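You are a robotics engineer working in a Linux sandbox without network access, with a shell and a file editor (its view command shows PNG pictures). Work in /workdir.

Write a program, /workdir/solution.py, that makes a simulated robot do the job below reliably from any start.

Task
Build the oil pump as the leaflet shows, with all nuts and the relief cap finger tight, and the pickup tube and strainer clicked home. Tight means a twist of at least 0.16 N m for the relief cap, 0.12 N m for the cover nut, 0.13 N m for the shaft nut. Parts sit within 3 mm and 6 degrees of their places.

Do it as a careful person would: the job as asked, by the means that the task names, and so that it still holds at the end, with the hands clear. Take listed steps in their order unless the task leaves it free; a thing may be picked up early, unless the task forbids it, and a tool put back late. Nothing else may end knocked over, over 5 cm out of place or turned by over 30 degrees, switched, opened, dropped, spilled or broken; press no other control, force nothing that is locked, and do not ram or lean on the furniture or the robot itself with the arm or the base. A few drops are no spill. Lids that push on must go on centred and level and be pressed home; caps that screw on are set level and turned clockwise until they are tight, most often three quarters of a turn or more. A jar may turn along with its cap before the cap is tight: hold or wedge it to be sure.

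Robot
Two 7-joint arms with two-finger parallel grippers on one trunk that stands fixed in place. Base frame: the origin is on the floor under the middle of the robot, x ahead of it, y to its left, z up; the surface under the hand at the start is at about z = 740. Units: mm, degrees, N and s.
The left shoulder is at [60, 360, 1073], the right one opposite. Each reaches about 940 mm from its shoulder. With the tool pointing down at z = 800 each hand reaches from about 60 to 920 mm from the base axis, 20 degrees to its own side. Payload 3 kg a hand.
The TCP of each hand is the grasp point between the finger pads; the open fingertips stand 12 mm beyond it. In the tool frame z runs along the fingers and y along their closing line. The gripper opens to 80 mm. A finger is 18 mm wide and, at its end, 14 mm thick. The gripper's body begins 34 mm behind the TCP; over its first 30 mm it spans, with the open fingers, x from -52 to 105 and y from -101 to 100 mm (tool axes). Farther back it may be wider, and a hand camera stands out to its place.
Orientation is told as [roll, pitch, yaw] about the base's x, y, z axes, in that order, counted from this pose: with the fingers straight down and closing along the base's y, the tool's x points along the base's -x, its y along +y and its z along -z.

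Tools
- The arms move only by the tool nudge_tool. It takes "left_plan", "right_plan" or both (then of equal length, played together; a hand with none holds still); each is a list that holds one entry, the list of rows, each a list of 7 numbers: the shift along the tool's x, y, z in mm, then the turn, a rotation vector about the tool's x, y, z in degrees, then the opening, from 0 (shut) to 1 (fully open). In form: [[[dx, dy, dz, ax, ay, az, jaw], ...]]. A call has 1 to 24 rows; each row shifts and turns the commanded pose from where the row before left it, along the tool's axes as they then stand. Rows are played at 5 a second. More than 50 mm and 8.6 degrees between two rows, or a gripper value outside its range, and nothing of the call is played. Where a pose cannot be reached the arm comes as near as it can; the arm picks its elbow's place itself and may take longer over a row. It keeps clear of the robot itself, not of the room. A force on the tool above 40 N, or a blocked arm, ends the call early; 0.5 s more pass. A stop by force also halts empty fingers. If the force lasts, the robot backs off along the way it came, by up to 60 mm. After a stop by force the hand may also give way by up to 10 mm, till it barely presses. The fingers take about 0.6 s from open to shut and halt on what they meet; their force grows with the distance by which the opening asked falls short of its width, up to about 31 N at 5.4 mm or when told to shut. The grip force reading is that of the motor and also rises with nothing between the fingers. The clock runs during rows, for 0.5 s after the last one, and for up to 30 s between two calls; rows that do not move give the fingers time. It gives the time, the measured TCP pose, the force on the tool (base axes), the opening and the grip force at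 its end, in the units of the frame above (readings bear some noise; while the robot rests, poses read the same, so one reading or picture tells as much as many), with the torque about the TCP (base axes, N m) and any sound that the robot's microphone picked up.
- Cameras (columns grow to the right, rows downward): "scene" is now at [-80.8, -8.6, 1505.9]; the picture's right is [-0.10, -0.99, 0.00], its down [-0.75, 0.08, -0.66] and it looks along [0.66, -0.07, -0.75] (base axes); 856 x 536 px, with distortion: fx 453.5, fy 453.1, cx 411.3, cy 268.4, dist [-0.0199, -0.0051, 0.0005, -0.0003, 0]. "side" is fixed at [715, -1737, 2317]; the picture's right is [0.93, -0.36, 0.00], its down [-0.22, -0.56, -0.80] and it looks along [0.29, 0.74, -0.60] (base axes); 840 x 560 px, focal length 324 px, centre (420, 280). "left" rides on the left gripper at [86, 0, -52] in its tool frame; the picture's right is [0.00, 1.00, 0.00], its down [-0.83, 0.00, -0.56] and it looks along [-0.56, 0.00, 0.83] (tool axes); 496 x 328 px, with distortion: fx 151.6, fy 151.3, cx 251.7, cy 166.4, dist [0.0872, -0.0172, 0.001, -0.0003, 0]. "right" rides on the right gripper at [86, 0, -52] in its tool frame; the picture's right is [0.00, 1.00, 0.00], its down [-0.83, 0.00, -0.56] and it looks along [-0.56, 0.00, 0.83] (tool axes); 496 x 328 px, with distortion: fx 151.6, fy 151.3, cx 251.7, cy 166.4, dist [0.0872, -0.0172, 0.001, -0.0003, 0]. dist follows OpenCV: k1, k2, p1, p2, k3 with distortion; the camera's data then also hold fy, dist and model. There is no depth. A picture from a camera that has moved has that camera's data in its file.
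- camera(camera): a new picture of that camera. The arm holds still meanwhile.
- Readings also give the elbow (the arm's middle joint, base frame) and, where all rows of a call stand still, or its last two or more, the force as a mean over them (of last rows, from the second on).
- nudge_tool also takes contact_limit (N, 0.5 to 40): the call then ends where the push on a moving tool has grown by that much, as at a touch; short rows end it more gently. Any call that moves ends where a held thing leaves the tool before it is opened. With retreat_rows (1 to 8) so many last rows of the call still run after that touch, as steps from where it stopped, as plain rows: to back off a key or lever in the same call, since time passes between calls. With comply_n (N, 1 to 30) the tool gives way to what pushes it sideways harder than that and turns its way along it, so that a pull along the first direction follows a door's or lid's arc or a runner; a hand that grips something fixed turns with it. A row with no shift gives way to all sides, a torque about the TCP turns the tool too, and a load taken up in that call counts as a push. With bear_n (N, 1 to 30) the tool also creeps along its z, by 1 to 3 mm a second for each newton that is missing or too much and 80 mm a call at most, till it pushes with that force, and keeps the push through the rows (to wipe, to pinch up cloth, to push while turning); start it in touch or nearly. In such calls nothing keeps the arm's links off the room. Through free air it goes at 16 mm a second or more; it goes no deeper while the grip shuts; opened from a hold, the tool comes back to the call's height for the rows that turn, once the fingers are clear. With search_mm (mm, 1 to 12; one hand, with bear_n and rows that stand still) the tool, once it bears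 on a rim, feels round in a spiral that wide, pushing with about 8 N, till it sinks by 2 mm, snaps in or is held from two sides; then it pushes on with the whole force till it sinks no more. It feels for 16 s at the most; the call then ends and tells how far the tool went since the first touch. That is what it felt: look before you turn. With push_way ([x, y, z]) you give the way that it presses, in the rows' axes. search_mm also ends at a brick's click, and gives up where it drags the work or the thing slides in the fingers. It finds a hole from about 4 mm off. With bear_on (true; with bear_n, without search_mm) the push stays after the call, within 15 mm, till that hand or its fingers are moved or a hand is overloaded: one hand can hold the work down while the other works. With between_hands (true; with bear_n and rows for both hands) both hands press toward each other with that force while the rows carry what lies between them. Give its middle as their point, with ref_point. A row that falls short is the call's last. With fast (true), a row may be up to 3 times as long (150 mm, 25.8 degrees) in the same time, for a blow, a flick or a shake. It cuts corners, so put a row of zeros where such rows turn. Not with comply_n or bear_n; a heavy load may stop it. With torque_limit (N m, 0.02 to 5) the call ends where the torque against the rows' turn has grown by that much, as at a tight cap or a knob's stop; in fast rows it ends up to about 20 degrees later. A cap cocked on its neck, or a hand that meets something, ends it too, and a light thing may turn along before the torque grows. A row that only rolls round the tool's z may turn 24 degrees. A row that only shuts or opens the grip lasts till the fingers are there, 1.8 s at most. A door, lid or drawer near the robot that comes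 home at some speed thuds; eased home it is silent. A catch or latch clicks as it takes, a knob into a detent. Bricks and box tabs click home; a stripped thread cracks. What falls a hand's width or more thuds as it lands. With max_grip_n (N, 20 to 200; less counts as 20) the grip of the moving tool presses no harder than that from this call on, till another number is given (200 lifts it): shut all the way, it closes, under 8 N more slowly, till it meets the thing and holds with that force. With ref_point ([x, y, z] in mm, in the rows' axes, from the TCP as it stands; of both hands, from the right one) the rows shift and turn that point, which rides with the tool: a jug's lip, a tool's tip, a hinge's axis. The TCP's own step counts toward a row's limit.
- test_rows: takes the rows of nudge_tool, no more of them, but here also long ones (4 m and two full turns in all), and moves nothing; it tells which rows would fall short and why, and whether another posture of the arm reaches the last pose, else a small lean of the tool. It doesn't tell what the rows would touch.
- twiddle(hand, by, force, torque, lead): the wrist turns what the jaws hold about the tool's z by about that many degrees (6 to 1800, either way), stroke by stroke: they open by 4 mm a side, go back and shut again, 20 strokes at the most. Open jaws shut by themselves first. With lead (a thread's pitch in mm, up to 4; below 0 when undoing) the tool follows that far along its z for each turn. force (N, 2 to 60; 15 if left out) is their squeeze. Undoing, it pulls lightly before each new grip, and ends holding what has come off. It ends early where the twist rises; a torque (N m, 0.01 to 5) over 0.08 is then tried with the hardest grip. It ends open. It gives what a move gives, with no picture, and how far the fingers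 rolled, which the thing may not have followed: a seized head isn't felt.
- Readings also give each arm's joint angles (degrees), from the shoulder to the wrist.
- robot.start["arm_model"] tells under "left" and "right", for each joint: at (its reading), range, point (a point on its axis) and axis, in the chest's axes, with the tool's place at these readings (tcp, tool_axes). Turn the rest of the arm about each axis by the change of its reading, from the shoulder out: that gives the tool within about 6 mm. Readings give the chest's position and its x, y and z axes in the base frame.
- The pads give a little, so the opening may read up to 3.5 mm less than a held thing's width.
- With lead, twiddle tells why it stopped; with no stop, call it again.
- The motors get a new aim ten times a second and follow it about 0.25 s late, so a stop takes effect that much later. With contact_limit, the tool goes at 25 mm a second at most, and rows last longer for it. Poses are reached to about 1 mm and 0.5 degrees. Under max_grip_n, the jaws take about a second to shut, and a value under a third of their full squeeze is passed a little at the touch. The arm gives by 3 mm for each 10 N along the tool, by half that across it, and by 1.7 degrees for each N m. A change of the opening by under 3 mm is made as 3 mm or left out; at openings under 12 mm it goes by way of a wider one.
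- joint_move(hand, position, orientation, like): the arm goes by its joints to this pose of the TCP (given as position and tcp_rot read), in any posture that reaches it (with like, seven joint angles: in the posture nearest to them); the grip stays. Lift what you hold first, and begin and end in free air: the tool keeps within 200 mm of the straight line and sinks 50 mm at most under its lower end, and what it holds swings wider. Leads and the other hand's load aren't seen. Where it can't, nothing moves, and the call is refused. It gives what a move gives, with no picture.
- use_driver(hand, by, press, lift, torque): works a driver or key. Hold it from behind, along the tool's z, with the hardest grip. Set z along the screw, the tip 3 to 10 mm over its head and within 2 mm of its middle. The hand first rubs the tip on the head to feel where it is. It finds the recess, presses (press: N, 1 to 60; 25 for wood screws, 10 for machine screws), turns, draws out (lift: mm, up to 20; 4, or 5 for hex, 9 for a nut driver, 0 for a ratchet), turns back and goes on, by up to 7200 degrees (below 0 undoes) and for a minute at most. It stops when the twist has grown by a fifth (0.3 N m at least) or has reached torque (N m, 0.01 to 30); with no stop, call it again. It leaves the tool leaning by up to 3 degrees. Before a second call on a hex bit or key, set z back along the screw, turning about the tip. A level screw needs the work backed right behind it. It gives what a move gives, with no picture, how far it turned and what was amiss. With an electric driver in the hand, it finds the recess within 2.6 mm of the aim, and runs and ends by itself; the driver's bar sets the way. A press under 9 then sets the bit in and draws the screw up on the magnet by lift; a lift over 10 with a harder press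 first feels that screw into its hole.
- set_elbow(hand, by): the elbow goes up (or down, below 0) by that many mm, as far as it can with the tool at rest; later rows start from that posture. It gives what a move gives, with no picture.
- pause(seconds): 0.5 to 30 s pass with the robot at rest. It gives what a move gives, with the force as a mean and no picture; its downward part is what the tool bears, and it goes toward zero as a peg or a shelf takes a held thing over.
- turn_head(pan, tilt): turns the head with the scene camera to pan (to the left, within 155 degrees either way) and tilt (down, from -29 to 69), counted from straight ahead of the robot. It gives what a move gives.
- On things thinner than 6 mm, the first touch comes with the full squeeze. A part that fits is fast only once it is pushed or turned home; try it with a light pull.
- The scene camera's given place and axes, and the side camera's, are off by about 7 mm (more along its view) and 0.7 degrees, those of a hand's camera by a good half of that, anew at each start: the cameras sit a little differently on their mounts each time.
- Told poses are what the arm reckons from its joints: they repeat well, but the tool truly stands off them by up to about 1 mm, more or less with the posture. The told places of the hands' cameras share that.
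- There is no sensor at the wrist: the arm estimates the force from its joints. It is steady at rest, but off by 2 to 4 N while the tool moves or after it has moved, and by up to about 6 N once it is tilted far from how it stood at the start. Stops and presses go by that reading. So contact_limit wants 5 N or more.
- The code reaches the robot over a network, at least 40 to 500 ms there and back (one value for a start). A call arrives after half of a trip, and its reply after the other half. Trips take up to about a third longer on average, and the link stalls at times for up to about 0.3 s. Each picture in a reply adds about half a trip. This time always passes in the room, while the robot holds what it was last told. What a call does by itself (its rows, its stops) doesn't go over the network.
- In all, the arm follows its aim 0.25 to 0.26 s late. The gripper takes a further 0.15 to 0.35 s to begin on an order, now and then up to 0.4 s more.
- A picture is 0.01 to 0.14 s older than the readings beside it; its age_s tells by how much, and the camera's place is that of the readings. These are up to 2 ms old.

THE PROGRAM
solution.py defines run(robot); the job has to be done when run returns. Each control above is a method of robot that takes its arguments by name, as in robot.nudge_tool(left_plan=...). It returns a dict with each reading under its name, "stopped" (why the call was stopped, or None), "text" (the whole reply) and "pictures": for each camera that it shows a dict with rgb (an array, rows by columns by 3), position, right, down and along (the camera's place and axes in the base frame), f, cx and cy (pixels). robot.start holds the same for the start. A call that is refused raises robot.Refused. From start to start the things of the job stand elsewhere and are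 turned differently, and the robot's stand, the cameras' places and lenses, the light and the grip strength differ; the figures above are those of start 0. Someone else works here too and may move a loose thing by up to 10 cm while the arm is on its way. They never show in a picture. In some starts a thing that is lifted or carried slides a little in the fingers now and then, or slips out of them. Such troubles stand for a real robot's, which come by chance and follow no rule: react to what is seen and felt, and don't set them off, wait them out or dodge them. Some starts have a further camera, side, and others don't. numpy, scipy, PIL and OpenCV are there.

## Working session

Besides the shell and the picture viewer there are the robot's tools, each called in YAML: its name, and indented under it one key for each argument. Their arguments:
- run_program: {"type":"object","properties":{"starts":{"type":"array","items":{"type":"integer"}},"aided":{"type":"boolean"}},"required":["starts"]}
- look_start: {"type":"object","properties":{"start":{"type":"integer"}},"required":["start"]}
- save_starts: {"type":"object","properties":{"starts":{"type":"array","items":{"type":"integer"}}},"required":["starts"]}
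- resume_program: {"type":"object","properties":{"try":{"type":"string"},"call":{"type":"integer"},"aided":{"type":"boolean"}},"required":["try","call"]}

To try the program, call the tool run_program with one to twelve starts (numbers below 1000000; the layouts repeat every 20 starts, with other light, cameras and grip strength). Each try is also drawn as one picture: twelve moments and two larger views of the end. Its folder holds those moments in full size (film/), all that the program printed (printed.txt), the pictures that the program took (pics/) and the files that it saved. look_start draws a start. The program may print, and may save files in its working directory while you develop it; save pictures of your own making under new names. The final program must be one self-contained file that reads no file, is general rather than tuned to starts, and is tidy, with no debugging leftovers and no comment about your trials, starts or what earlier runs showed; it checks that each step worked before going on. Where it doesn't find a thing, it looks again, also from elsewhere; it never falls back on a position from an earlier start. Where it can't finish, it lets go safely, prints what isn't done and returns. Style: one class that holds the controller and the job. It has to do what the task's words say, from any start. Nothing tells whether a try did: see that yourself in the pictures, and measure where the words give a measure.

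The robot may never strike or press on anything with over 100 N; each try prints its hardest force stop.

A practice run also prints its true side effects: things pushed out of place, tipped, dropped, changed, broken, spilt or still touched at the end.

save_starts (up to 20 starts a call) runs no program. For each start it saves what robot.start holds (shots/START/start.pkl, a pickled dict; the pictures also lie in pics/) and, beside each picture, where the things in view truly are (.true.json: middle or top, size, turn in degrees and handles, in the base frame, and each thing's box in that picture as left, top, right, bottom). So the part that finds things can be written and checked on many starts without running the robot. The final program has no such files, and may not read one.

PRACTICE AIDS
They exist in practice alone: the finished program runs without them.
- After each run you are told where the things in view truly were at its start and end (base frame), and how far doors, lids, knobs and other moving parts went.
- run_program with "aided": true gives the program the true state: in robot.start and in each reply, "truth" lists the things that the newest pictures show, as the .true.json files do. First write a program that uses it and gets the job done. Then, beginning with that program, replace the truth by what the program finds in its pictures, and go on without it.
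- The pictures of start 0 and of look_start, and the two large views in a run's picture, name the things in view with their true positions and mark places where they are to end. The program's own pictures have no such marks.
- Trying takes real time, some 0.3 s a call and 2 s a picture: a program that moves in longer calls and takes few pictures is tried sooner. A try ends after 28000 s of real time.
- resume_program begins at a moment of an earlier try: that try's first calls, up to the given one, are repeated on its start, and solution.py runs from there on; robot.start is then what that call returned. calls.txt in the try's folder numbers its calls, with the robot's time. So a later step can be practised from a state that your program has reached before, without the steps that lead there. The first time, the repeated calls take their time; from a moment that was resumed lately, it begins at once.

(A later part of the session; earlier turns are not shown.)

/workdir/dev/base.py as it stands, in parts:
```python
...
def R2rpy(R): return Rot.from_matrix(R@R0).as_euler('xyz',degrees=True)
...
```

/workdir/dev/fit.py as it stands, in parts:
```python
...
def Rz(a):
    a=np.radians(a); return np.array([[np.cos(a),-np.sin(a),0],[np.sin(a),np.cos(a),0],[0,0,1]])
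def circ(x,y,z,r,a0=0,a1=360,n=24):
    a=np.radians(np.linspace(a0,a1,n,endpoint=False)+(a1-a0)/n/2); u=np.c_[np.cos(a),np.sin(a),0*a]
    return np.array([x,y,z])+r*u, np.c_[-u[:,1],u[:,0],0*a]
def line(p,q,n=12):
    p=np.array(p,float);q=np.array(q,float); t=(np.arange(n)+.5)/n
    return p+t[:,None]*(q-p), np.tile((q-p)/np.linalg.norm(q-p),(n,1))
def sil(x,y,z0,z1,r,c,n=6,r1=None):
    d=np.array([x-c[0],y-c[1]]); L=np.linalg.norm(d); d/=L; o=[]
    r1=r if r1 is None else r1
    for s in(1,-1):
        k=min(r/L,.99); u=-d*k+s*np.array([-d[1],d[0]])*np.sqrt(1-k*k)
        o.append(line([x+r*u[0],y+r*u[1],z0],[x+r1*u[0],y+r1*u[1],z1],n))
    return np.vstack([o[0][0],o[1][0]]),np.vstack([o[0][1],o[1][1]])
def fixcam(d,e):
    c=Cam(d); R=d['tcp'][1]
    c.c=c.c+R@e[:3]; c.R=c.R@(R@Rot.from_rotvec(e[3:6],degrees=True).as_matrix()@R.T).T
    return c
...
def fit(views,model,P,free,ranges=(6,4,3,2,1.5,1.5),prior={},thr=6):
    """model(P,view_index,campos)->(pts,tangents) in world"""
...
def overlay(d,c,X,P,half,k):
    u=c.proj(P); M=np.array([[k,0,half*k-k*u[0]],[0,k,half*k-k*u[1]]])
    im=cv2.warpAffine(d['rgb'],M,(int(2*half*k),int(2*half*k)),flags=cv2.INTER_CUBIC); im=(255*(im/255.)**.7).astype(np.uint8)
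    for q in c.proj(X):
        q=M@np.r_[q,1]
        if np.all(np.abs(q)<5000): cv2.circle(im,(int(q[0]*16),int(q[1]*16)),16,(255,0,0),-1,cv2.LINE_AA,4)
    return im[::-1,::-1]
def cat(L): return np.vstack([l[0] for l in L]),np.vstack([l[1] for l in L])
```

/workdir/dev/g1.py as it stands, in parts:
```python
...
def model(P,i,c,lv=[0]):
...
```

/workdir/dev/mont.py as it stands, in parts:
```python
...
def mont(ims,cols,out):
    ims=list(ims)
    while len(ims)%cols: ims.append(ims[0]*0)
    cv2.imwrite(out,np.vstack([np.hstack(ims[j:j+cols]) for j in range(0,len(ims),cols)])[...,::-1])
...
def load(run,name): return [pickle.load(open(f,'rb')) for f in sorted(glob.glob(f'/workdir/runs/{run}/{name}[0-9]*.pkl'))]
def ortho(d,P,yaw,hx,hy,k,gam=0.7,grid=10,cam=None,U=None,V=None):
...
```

```bash
cd /workdir; grep -v "^left_\|^chest\|^head\|grasp_force\|elbow\|camera\|^clock" runs/004_start0/printed.txt | cut -c1-250 | head -120
```

```text
#1 nudge_tool 0.6s pics=[] stopped=None
    left [519.2, 330.0, 1061.7] [-0.2, -0.1, -0.1] [1.9, -0.6, 1.2] [0.11, 0.21, 0.07] 80.1 t 1.4
#2 nudge_tool 0.6s pics=[] stopped=None
    right [519.6, -130.3, 1000.0] [-0.2, 0.0, -0.1] [1.6, 0.0, -0.5] [0.02, 0.12, -0.04] 80.1 t 3.2
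#3 nudge_tool 0.9s pics=[] stopped=None
    left [519.6, 329.9, 1061.7] [-0.1, 0.1, -90.0] [1.5, -0.3, 0.2] [0.04, 0.15, -0.02] 80.1 t 6.2
#4 nudge_tool 1.3s pics=[] stopped=None
    left [520.9, 95.0, 1053.3] [-0.1, -49.7, -90.1] [0.3, 0.5, 0.0] [0.09, 0.0, 0.02] 80.1 t 8.2
#5 nudge_tool 0.3s pics=[] stopped=None
    right [520.9, -129.5, 1000.1] [0.0, 0.0, 0.0] [0.4, 0.0, -0.8] [-0.05, 0.04, -0.01] 80.1 t 8.9
#6 pause 0.5s pics=[] stopped=None
#9 nudge_tool 0.3s pics=[] stopped=None
    right [519.6, -130.8, 1000.0] [0.0, 0.0, 0.0] [1.0, -0.3, -1.9] [0.03, 0.16, -0.01] 23.4 t 12.1
#10 pause 0.9s pics=[] stopped=None
#13 nudge_tool 1.2s pics=[] stopped=None
    right [519.9, -69.2, 1000.2] [-0.2, 0.2, 90.1] [1.7, 0.6, -0.8] [-0.11, 0.14, -0.05] 79.8 t 17.0
#14 pause 0.5s pics=[] stopped=None
#17 nudge_tool 0.5s pics=[] stopped=None
    right [520.6, -69.5, 1000.0] [0.1, -0.2, 89.9] [0.7, -1.5, -0.1] [0.05, 0.06, -0.03] 39.8 t 20.1
#18 pause 0.5s pics=[] stopped=None
#21 nudge_tool 0.4s pics=[] stopped=None
    right [519.1, -70.9, 1000.1] [0.1, -0.2, 89.9] [0.5, -0.2, 0.9] [0.02, 0.07, -0.02] 15.6 t 23.3
#22 pause 0.4s pics=[] stopped=None
#25 nudge_tool 0.5s pics=[] stopped=None
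    right [520.2, -69.4, 1000.3] [0.1, 0.3, 90.4] [2.4, -1.3, 0.1] [0.03, 0.21, -0.08] 0.0 t 26.5
#26 pause 0.5s pics=[] stopped=None
#29 nudge_tool 2.0s pics=[] stopped=None
    right [520.5, -69.7, 1000.3] [0.3, 0.0, -89.7] [1.0, 1.1, -2.5] [-0.21, 0.08, -0.04] 80.1 t 35.2
#30 pause 0.8s pics=[] stopped=None
#33 nudge_tool 0.4s pics=[] stopped=None
    right [519.8, -69.7, 1000.2] [-0.1, 0.0, -90.0] [0.7, 0.0, -2.2] [-0.09, 0.03, -0.04] 15.6 t 38.3
#34 pause 0.4s pics=[] stopped=None
#37 nudge_tool 0.5s pics=[] stopped=None
    right [519.8, -78.3, 999.4] [0.1, 0.4, -72.3] [1.1, 0.8, -0.7] [-0.18, 0.04, 0.08] 80.1 t 41.6
#38 pause 0.8s pics=[] stopped=None
#41 nudge_tool 0.3s pics=[] stopped=None
    right [518.8, -78.0, 999.3] [0.1, 0.3, -71.8] [1.4, 0.1, -0.7] [-0.07, 0.1, 0.08] 80.1 t 44.3
#42 nudge_tool 0.9s pics=[] stopped=None
    left [519.2, 400.6, 1060.7] [-0.1, -0.2, 0.3] [1.3, -0.7, 0.2] [0.06, 0.14, 0.14] 80.1 t 47.5
#43 nudge_tool 0.6s pics=[] stopped=None
[518.7, -77.9, 999.3] [0.1, 0.3, -71.8]
#44 nudge_tool 0.3s pics=[] stopped=None
[518.7, -77.9, 999.3] [0.1, 0.3, -71.8]
#45 nudge_tool 0.3s pics=[] stopped=None
[518.7, -77.9, 999.3] [0.1, 0.3, -71.8]
#46 nudge_tool 0.3s pics=[] stopped=None
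[518.7, -77.9, 999.3] [0.1, 0.3, -71.8]
#47 nudge_tool 0.3s pics=[] stopped=None
0.2 [518.7, -77.9, 999.3] [0.1, 0.3, -71.8] [1.4, -0.2, 0.4]
#48 nudge_tool 0.3s pics=[] stopped=None
0.2 [518.7, -77.9, 999.3] [0.1, 0.3, -71.8] [1.3, 0.0, 0.3]
#49 nudge_tool 0.3s pics=[] stopped=None
0.2 [518.6, -77.6, 999.5] [0.1, 0.3, -71.8] [1.0, 0.7, 1.1]
#50 nudge_tool 0.7s pics=[] stopped=None
0.2 [518.6, -77.7, 999.5] [0.1, 0.3, -71.8] [1.2, 0.5, 1.1]
#51 nudge_tool 0.3s pics=[] stopped=None
0.2 [518.7, -77.6, 999.3] [0.1, 0.2, -71.8] [0.0, 0.0, 1.6]
#52 nudge_tool 0.3s pics=[] stopped=None
-0.5 [518.7, -77.6, 999.5] [0.1, 0.2, -71.8] [-0.1, 0.1, 1.6]
#53 nudge_tool 0.3s pics=[] stopped=None
-0.5 [518.7, -77.5, 999.5] [0.1, 0.3, -71.8] [0.4, -0.5, 0.7]
#54 nudge_tool 0.3s pics=[] stopped=None
1 [518.7, -77.6, 999.5] [0.1, 0.2, -71.8] [0.4, -0.6, 0.8]
#55 nudge_tool 0.3s pics=[] stopped=None
1 [518.5, -75.9, 1000.0] [0.1, 0.3, -71.8] [0.5, -0.2, 0.6]
#56 nudge_tool 0.3s pics=[] stopped=None
-2 [519.6, -78.2, 999.7] [0.1, 0.3, -71.8] [0.6, 1.1, 1.1]
#57 nudge_tool 0.6s pics=[] stopped=None
20 [512.9, -59.0, 999.8] [0.1, 0.1, -71.9] [0.3, -2.4, 1.0]
#58 nudge_tool 0.3s pics=[] stopped=None
-20 [518.5, -78.2, 999.7] [0.1, 0.4, -71.8] [1.1, 0.8, -0.2]
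#59 nudge_tool 0.3s pics=[] stopped=None
20 [512.9, -59.2, 999.4] [0.0, 0.1, -71.9] [0.3, 1.4, -1.1]
#60 nudge_tool 0.3s pics=[] stopped=None
-20 [518.9, -77.7, 999.9] [0.2, 0.4, -71.8] [1.3, 1.7, 0.0]
#61 pause 0.8s pics=[] stopped=None
[519.3, -78.1, 999.5] [0.1, 0.3, -71.8] [1.6, 1.5, -0.7]
#62 nudge_tool 0.8s pics=[] stopped=None
    right [519.3, -78.1, 999.5] [0.1, 0.3, -71.8] [1.7, 1.4, -0.7] [-0.24, 0.16, 0.03] 0.0 t 65.7
#63 nudge_tool 0.3s pics=[] stopped=None
    right [520.4, -85.3, 992.2] [0.1, 0.3, -72.3] [2.3, 0.8, 0.9] [-0.17, 0.23, 0.03] 0.0 t 66.5
#64 nudge_tool 0.4s pics=[] stopped=None
    right [520.4, -89.5, 983.1] [-0.1, -0.2, -72.8] [1.6, -1.0, 0.0] [0.12, 0.21, 0.04] 0.0 t 67.3
#65 nudge_tool 1.7s pics=[] stopped=None
right_position: [519.5, -88.7, 952.8]
right_tcp_rot: [-0.1, -0.2, -72.8]
right_contact_force: [0.8, 0.7, 1.2]
right_moment: [-0.08, 0.16, 0.16]
right_grip_width: 0.0
right_joint angles: [-42.8, 98.8, 104.9, 122.1, -89.6, 107.4, -209.0]
right joints allow a turn about the tool's z of: [320.0, 0.0]
#66 pause 0.8s pics=[] stopped=None
[519.5, -88.6, 952.7] [0.7, 0.5, 2.9]
#67 nudge_tool 0.6s pics=[] stopped=None
[520.3, -88.9, 951.9] [0.1, 0.6, 1.1]
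#68 nudge_tool 0.4s pics=[] stopped=None
[520.3, -88.5, 951.0] [0.2, 0.4, 0.5]
#69 nudge_tool 0.4s pics=[] stopped=None
[520.2, -88.6, 949.8] [0.3, 0.7, 0.2]
#70 nudge_tool 0.9s pics=[] stopped=None
    right [519.4, -88.6, 949.9] [-0.1, -0.2, -73.3] [0.8, 0.0, -0.4] [0.04, 0.05, 0.16] 0.0 t 79.5
#71 nudge_tool 0.3s pics=[] stopped=None
    right [526.5, -85.1, 944.2] [-0.1, -0.2, -73.9] [0.1, -1.2, -0.3] [0.06, -0.1, 0.09] 0.0 t 80.2
#72 nudge_tool 0.3s pics=[] stopped=None
    right [531.7, -82.6, 935.5] [0.3, -0.4, -74.3] [-0.5, -1.7, 0.1] [0.12, -0.05, 0.11] 0.0 t 81.0
#73 nudge_tool 1.7s pics=[] stopped=None
right_position: [531.3, -84.1, 905.4]
right_tcp_rot: [0.3, -0.4, -74.3]
right_contact_force: [1.8, 0.0, 1.5]
right_moment: [-0.17, 0.2, 0.03]
right_grip_width: 0.0
right_joint angles: [-44.3, 91.5, 95.6, 121.3, -88.7, 95.8, -208.8]
right joints allow a turn about the tool's z of: [330.0, 0.0]
#74 pause 0.8s pics=[] stopped=None
[531.3, -84.2, 905.4] [1.7, -0.2, 1.6]
#75 nudge_tool 0.3s pics=[] stopped=None
[531.4, -83.9, 904.3] [0.8, -1.0, 2.1]
#76 nudge_tool 0.4s pics=[] stopped=None
[531.3, -84.1, 903.3] [1.3, -0.3, 1.8]
#77 nudge_tool 0.5s pics=[] stopped=None
```

```bash
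cd /workdir; python3 -c "
import sys; sys.path.insert(0,'dev')
from fit import *
r='004_start0'
G=load(r,'grip');O=load(r,'own')
L=[]
for i in (0,1,2,4,5,6):
    p,R=O[i]['tcp']
    print(p,R2rpy(R),G[i]['position'],O[i]['read']['right_grip_width'])
    L.append(ortho(G[i],p+[0,0,60],0,130,110,2,U=np.array([-1,0,0]),V=np.array([0,0,1])))
mont(L,3,'v/a.png')
mont([O[i]['rgb'] for i in (0,1,3,4,5,6)],3,'v/b.png')
"
```

```text
[ 520.9 -129.5 1000.2] [0. 0. 0.] [ 521.4  189.8 1021.3] 80.1
[ 519.6 -130.9 1000. ] [0. 0. 0.] [ 521.4  189.8 1021.3] 23.4
[ 519.8  -69.4 1000.1] [-0.2  0.2 89.9] [ 521.4  189.8 1021.3] 79.8
[ 519.1  -70.9 1000. ] [ 0.1 -0.2 89.9] [ 521.4  189.8 1021.3] 15.6
[ 520.2  -69.4 1000.3] [ 0.1  0.3 90.4] [ 521.4  189.8 1021.3] 0.0
[ 520.6  -69.8 1000.1] [  0.3  -0.1 -90. ] [ 521.4  189.6 1021.4] 80.1
```

View /workdir/v/a.png

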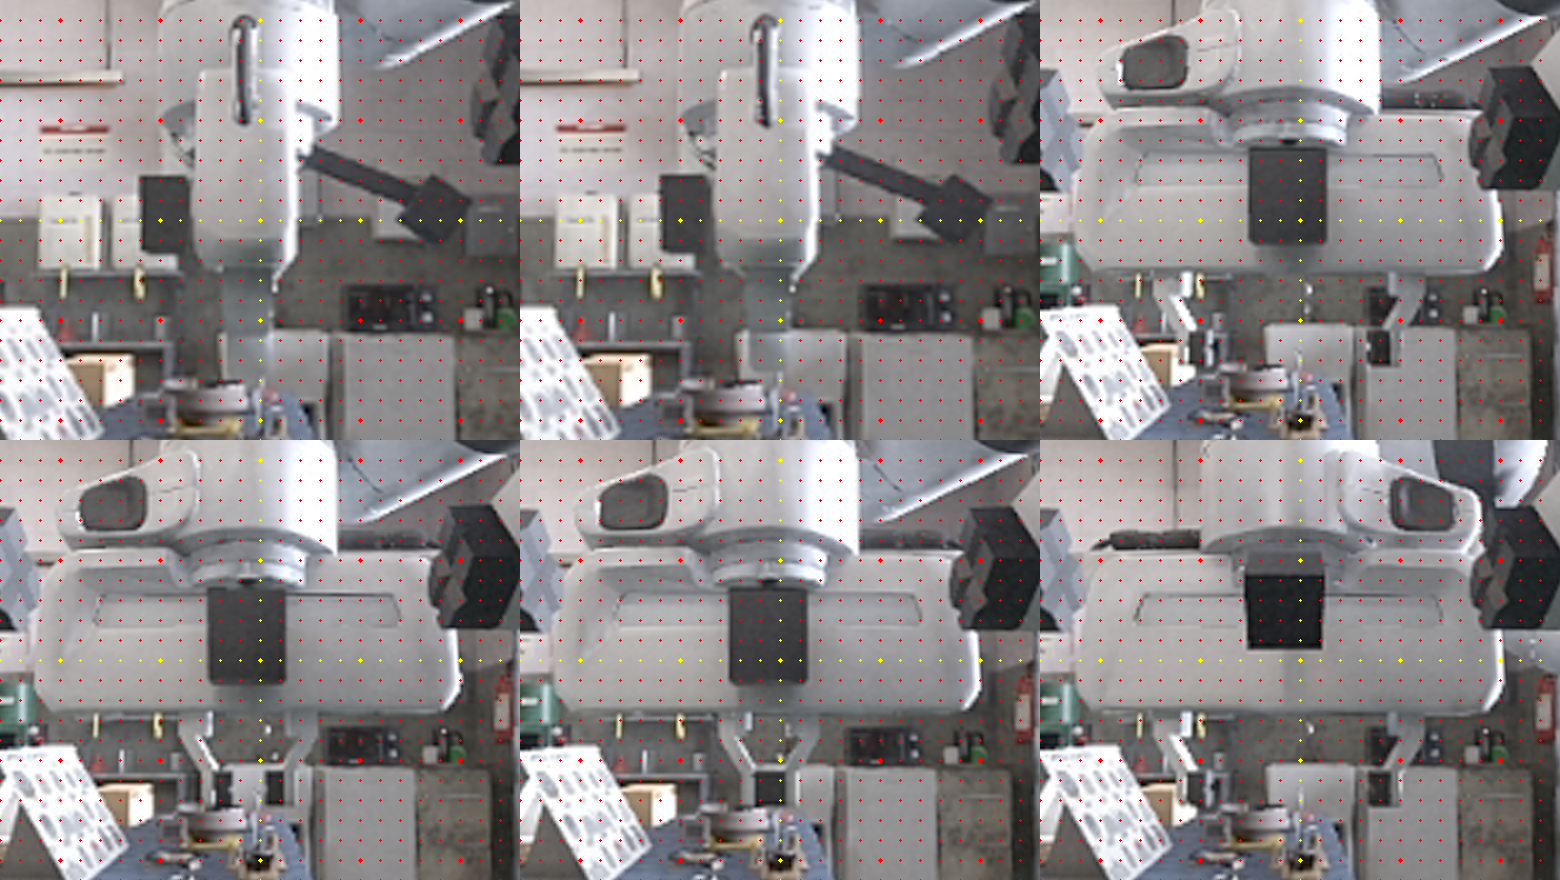

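View /workdir/v/b.png

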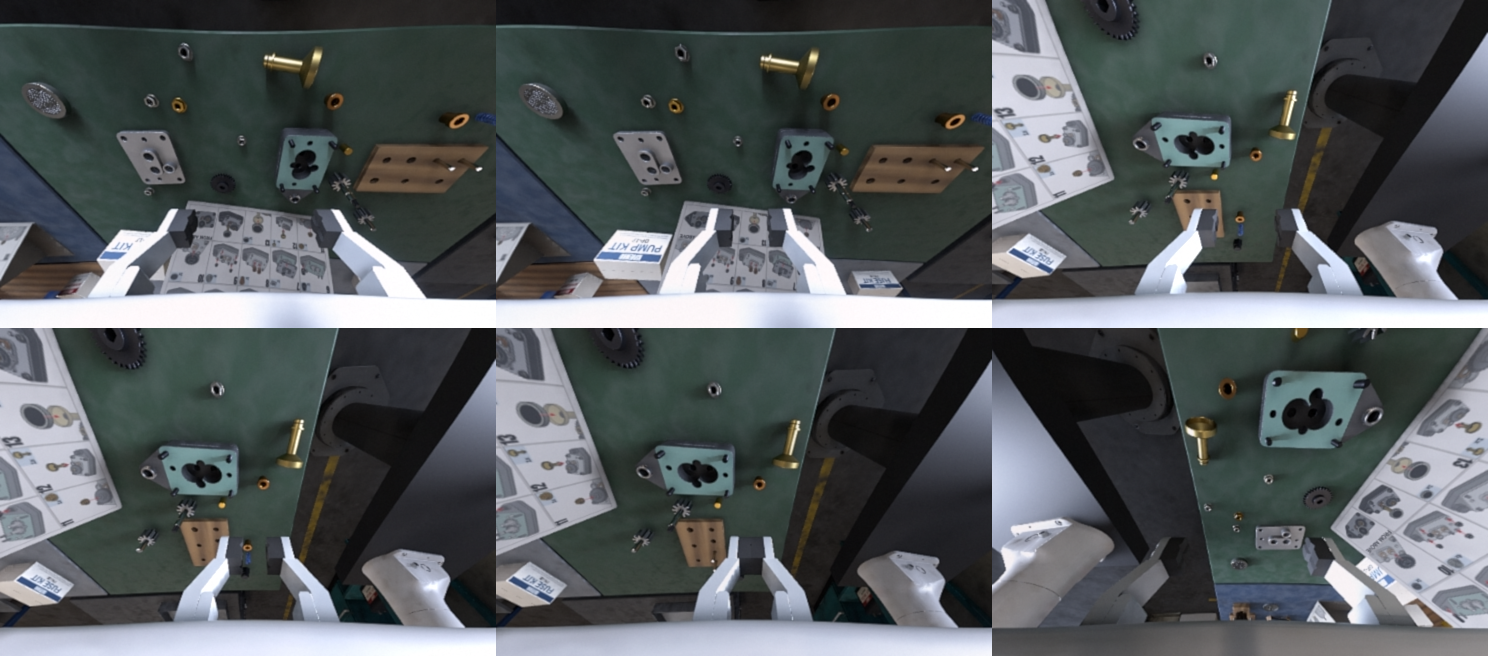

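```bash
cd /workdir; cat > dev/g2.py <<'EOF'
from fit import *
r='003_start0'
P=pickle.load(open('/workdir/dev/g1.pkl','rb'))
dz=5.3
for k in 'bz cz rz fz kz pz'.split(): P[k]+=dz
P['ez']-=dz
class A(dict):
    __getattr__=dict.__getitem__
def body(P,i,c):
    p=A(P); R=Rz(p.byaw);o=np.array([p.bx,p.by,0]);z=p.bz
    L=[circ(-p.gx,0,z,p.pr,70,290),circ(p.gx,0,z,p.pr,-100,80),circ(p.d1x,p.d1y,z,p.dr),circ(p.d2x,p.d2y,z,p.dr),
           line([-45,p.gw,z],[45,p.gw,z]),line([-45,-p.gw,z],[45,-p.gw,z]),line([-p.gl,-30,z],[-p.gl,30,z]),line([p.gl2,-30,z],[p.gl2,30,z]),
           circ(p.inx,p.iny,z,p.inr,-10,190,12),circ(p.oux,p.ouy,z,p.our,180,360,12)]
    X,T=cat(L); return X@R.T+o,T@R.T
cal=['ex','ey','ez','ea','eb','ec']
LG=load(r,'long'); Q=dict(P); Q.update({k:0 for k in cal})
Q,cs=fit([LG[i] for i in (1,2,3)],body,Q,cal,ranges=(12,8,6,4,3,2),prior={k:(0,3 if k in cal[:3] else .3) for k in cal})
eL=np.array([Q[k] for k in cal]); eR=np.array([P[k] for k in cal]); print(eL,eR)
pickle.dump((eL,eR),open('/workdir/dev/cal0.pkl','wb'))
def side(d,e,p,hx,hy,k):
    c=fixcam(d,e); u=np.array([p[0]-c.c[0],p[1]-c.c[1],0]); u/=np.linalg.norm(u)
    return ortho(d,[p[0],p[1],740+hy-10],0,hx,hy,k,U=np.array([u[1],-u[0],0]),V=np.array([0,0,1.]),cam=c,grid=5)
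mont([side(LG[i],eL,[680,83],30,60,8) for i in (2,3,4)]+[side(load(r,'short')[2],eL,[807,189],30,60,8)],4,'/workdir/v/a.png')
mont([ortho(LG[0],[680,83,z],0,30,30,6,cam=fixcam(LG[0],eL),grid=5) for z in (770,775,780)]+[ortho(LG[1],[680,83,z],0,30,30,6,cam=fixcam(LG[1],eL),grid=5) for z in (770,775,780)]+[overlay(LG[i],cs[i-1],body(Q,0,0)[0],[620,-19,780],90,2) for i in (1,2,3)],3,'/workdir/v/b.png')
EOF
cd dev; python3 g2.py
```

```text
med res 0.264 ex=0.96(0.18) ey=-3.88(0.14) ez=1.10(0.20) ea=-0.06(0.06) eb=-0.55(0.05) ec=0.41(0.04)
[ 0.95581792 -3.87581654  1.1032623  -0.06349486 -0.54663439  0.41094415] [ 1.7990415  -1.52605059 -6.02561107  0.08124025 -0.28738037  0.04092067]
```

View /workdir/v/a.png

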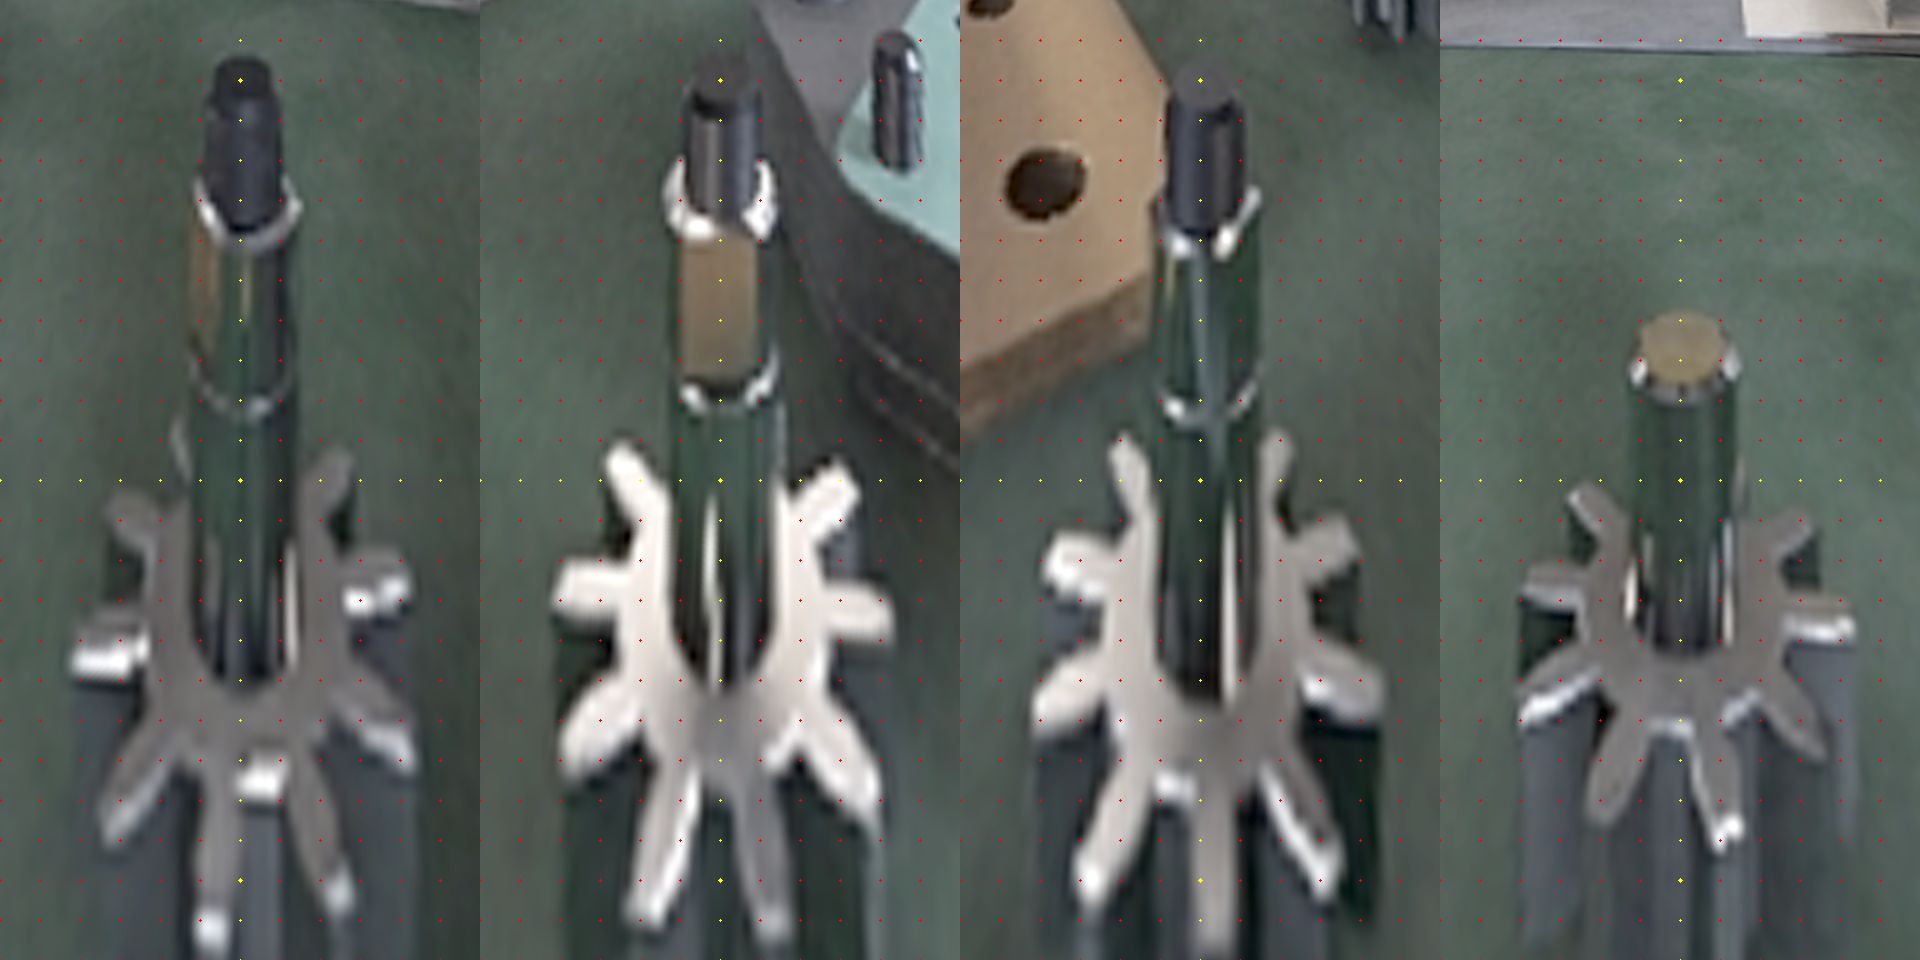

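View /workdir/v/b.png

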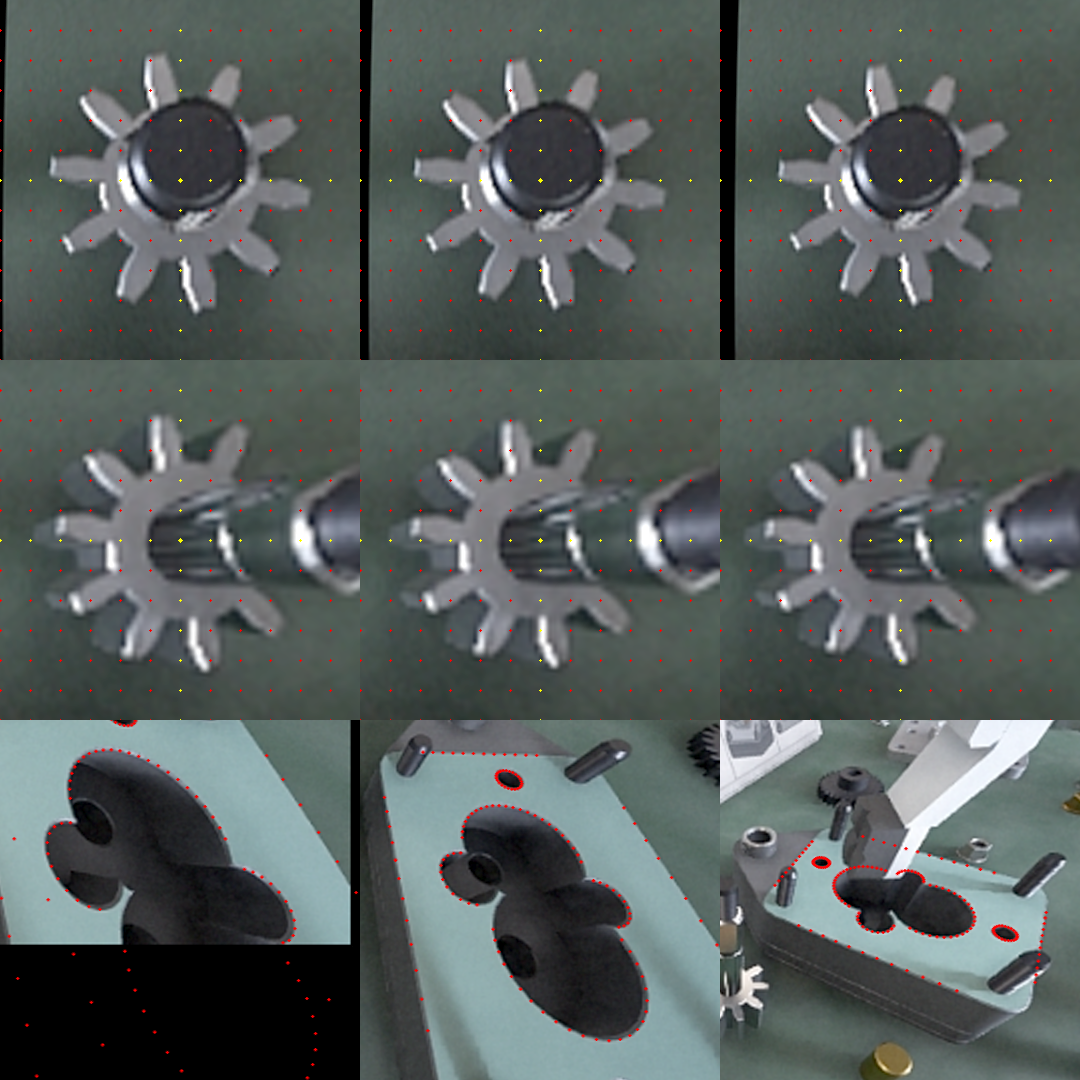

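```bash
cd /workdir; cat > dev/g3.py <<'EOF'
from fit import *
r='003_start0'
eL,eR=pickle.load(open('/workdir/dev/cal0.pkl','rb'))
class A(dict):
    __getattr__=dict.__getitem__
def run(name,e,model,P,free,idx=None,half=50,k=4,ranges=(8,6,4,3,2,1.5)):
    V=load(r,name); V=[V[i] for i in idx] if idx else V
    P=dict(P); P.update(zip(['ex','ey','ez','ea','eb','ec'],e))
    m=lambda P,i,c: cat(model(A(P),c))
    P,cs=fit(V,m,P,['x','y'],ranges=(16,12,8))
    P,cs=fit(V,m,P,free.split(),ranges=ranges)
    return [overlay(d,c,m(P,0,c.c)[0],[P['x'],P['y'],752],half,200/half) for d,c in zip(V,cs)]
def near(p,c,z,r,w=70,n=12):
    a=np.degrees(np.arctan2(c[1]-p.y,c[0]-p.x)); return circ(p.x,p.y,z,r,a-w,a+w,n)
def poly(p,z,af,n=6):
    v=[np.array([p.x,p.y,z])+af/2/np.cos(np.pi/n)*np.array([np.cos(a),np.sin(a),0]) for a in np.radians(p.yaw+30+np.arange(n+1)*360/n)]
    return cat([line(v[i]*.85+v[i+1]*.15,v[i]*.15+v[i+1]*.85,4) for i in range(n)])
L=[]
L+=run('strainer',eR,lambda p,c:[circ(p.x,p.y,p.z,p.r),circ(p.x,p.y,p.z,p.ri),near(p,c,740,p.rb)],dict(x=512,y=-490,z=754,r=27,ri=20,rb=27),'x y z r ri rb',[1,2],half=100)
L+=run('snut',eR,lambda p,c:[poly(p,p.z,p.af),circ(p.x,p.y,p.z,p.ri),near(p,c,740,p.rb,100)],dict(x=510,y=-268,z=752,af=19,ri=5,rb=13,yaw=28),'x y z af ri rb yaw',[1,2])
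L+=run('drive',eR,lambda p,c:[circ(p.x,p.y,p.z,p.r),near(p,c,p.z2,p.r)],dict(x=705,y=-209,z=760,r=15,z2=750),'x y z r z2',[0,1,2,3],half=67)
L+=run('bush',eL,lambda p,c:[circ(p.x,p.y,p.z,p.r),circ(p.x,p.y,p.z,p.ri),sil(p.x,p.y,742,752,p.rb,c)],dict(x=534,y=242,z=765,r=13,ri=7,rb=10),'x y z r ri rb',[0,1,2])
L+=run('cap',eL,lambda p,c:[circ(p.x,p.y,p.z,p.r),poly(p,p.z2,p.af)],dict(x=545,y=399,z=771,r=13,z2=757,af=30,yaw=-17),'x y z r z2 af yaw',[0,1,2])
mont(L,4,'/workdir/v/a.png')
def side(d,e,p,hx,hy,k):
    c=fixcam(d,e); u=np.array([p[0]-c.c[0],p[1]-c.c[1],0]); u/=np.linalg.norm(u)
    return ortho(d,[p[0],p[1],740+hy-10],0,hx,hy,k,U=np.array([u[1],-u[0],0]),V=np.array([0,0,1.]),cam=c,grid=5)
T=load(r,'tube')
mont([ortho(T[i],[460,-60,760],-105,60,35,6,cam=fixcam(T[i],eR),grid=5) for i in (1,2,3,4)],2,'/workdir/v/b.png')
EOF
cd dev; python3 g3.py
```

```text
med res 3.441 x=512.18(0.05) y=-493.16(0.05)
med res 0.686 x=512.68(0.14) y=-494.43(0.06) z=751.63(0.22) r=24.14(0.10) ri=22.19(0.10) rb=25.47(0.13)
med res 0.764 x=505.48(0.03) y=-271.48(0.03)
med res 0.211 x=506.13(0.10) y=-271.66(0.05) z=750.43(0.20) af=19.00(0.09) ri=5.18(0.05) rb=11.96(0.14) yaw=29.82(1.09)
med res 0.549 x=704.53(0.03) y=-209.27(0.04)
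med res 0.145 x=704.66(0.04) y=-209.20(0.05) z=759.68(0.13) r=15.05(0.04) z2=759.63(0.13)
med res 0.578 x=533.97(0.02) y=240.90(0.02)
med res 0.218 x=533.87(0.03) y=240.89(0.03) z=765.23(0.07) r=12.81(0.04) ri=7.11(0.03) rb=9.89(0.12)
med res 1.857 x=544.71(0.03) y=398.49(0.04)
med res 0.196 x=545.16(0.04) y=398.35(0.04) z=768.68(0.11) r=13.91(0.04) z2=761.22(0.17) af=29.73(0.09) yaw=-17.67(0.75)
```

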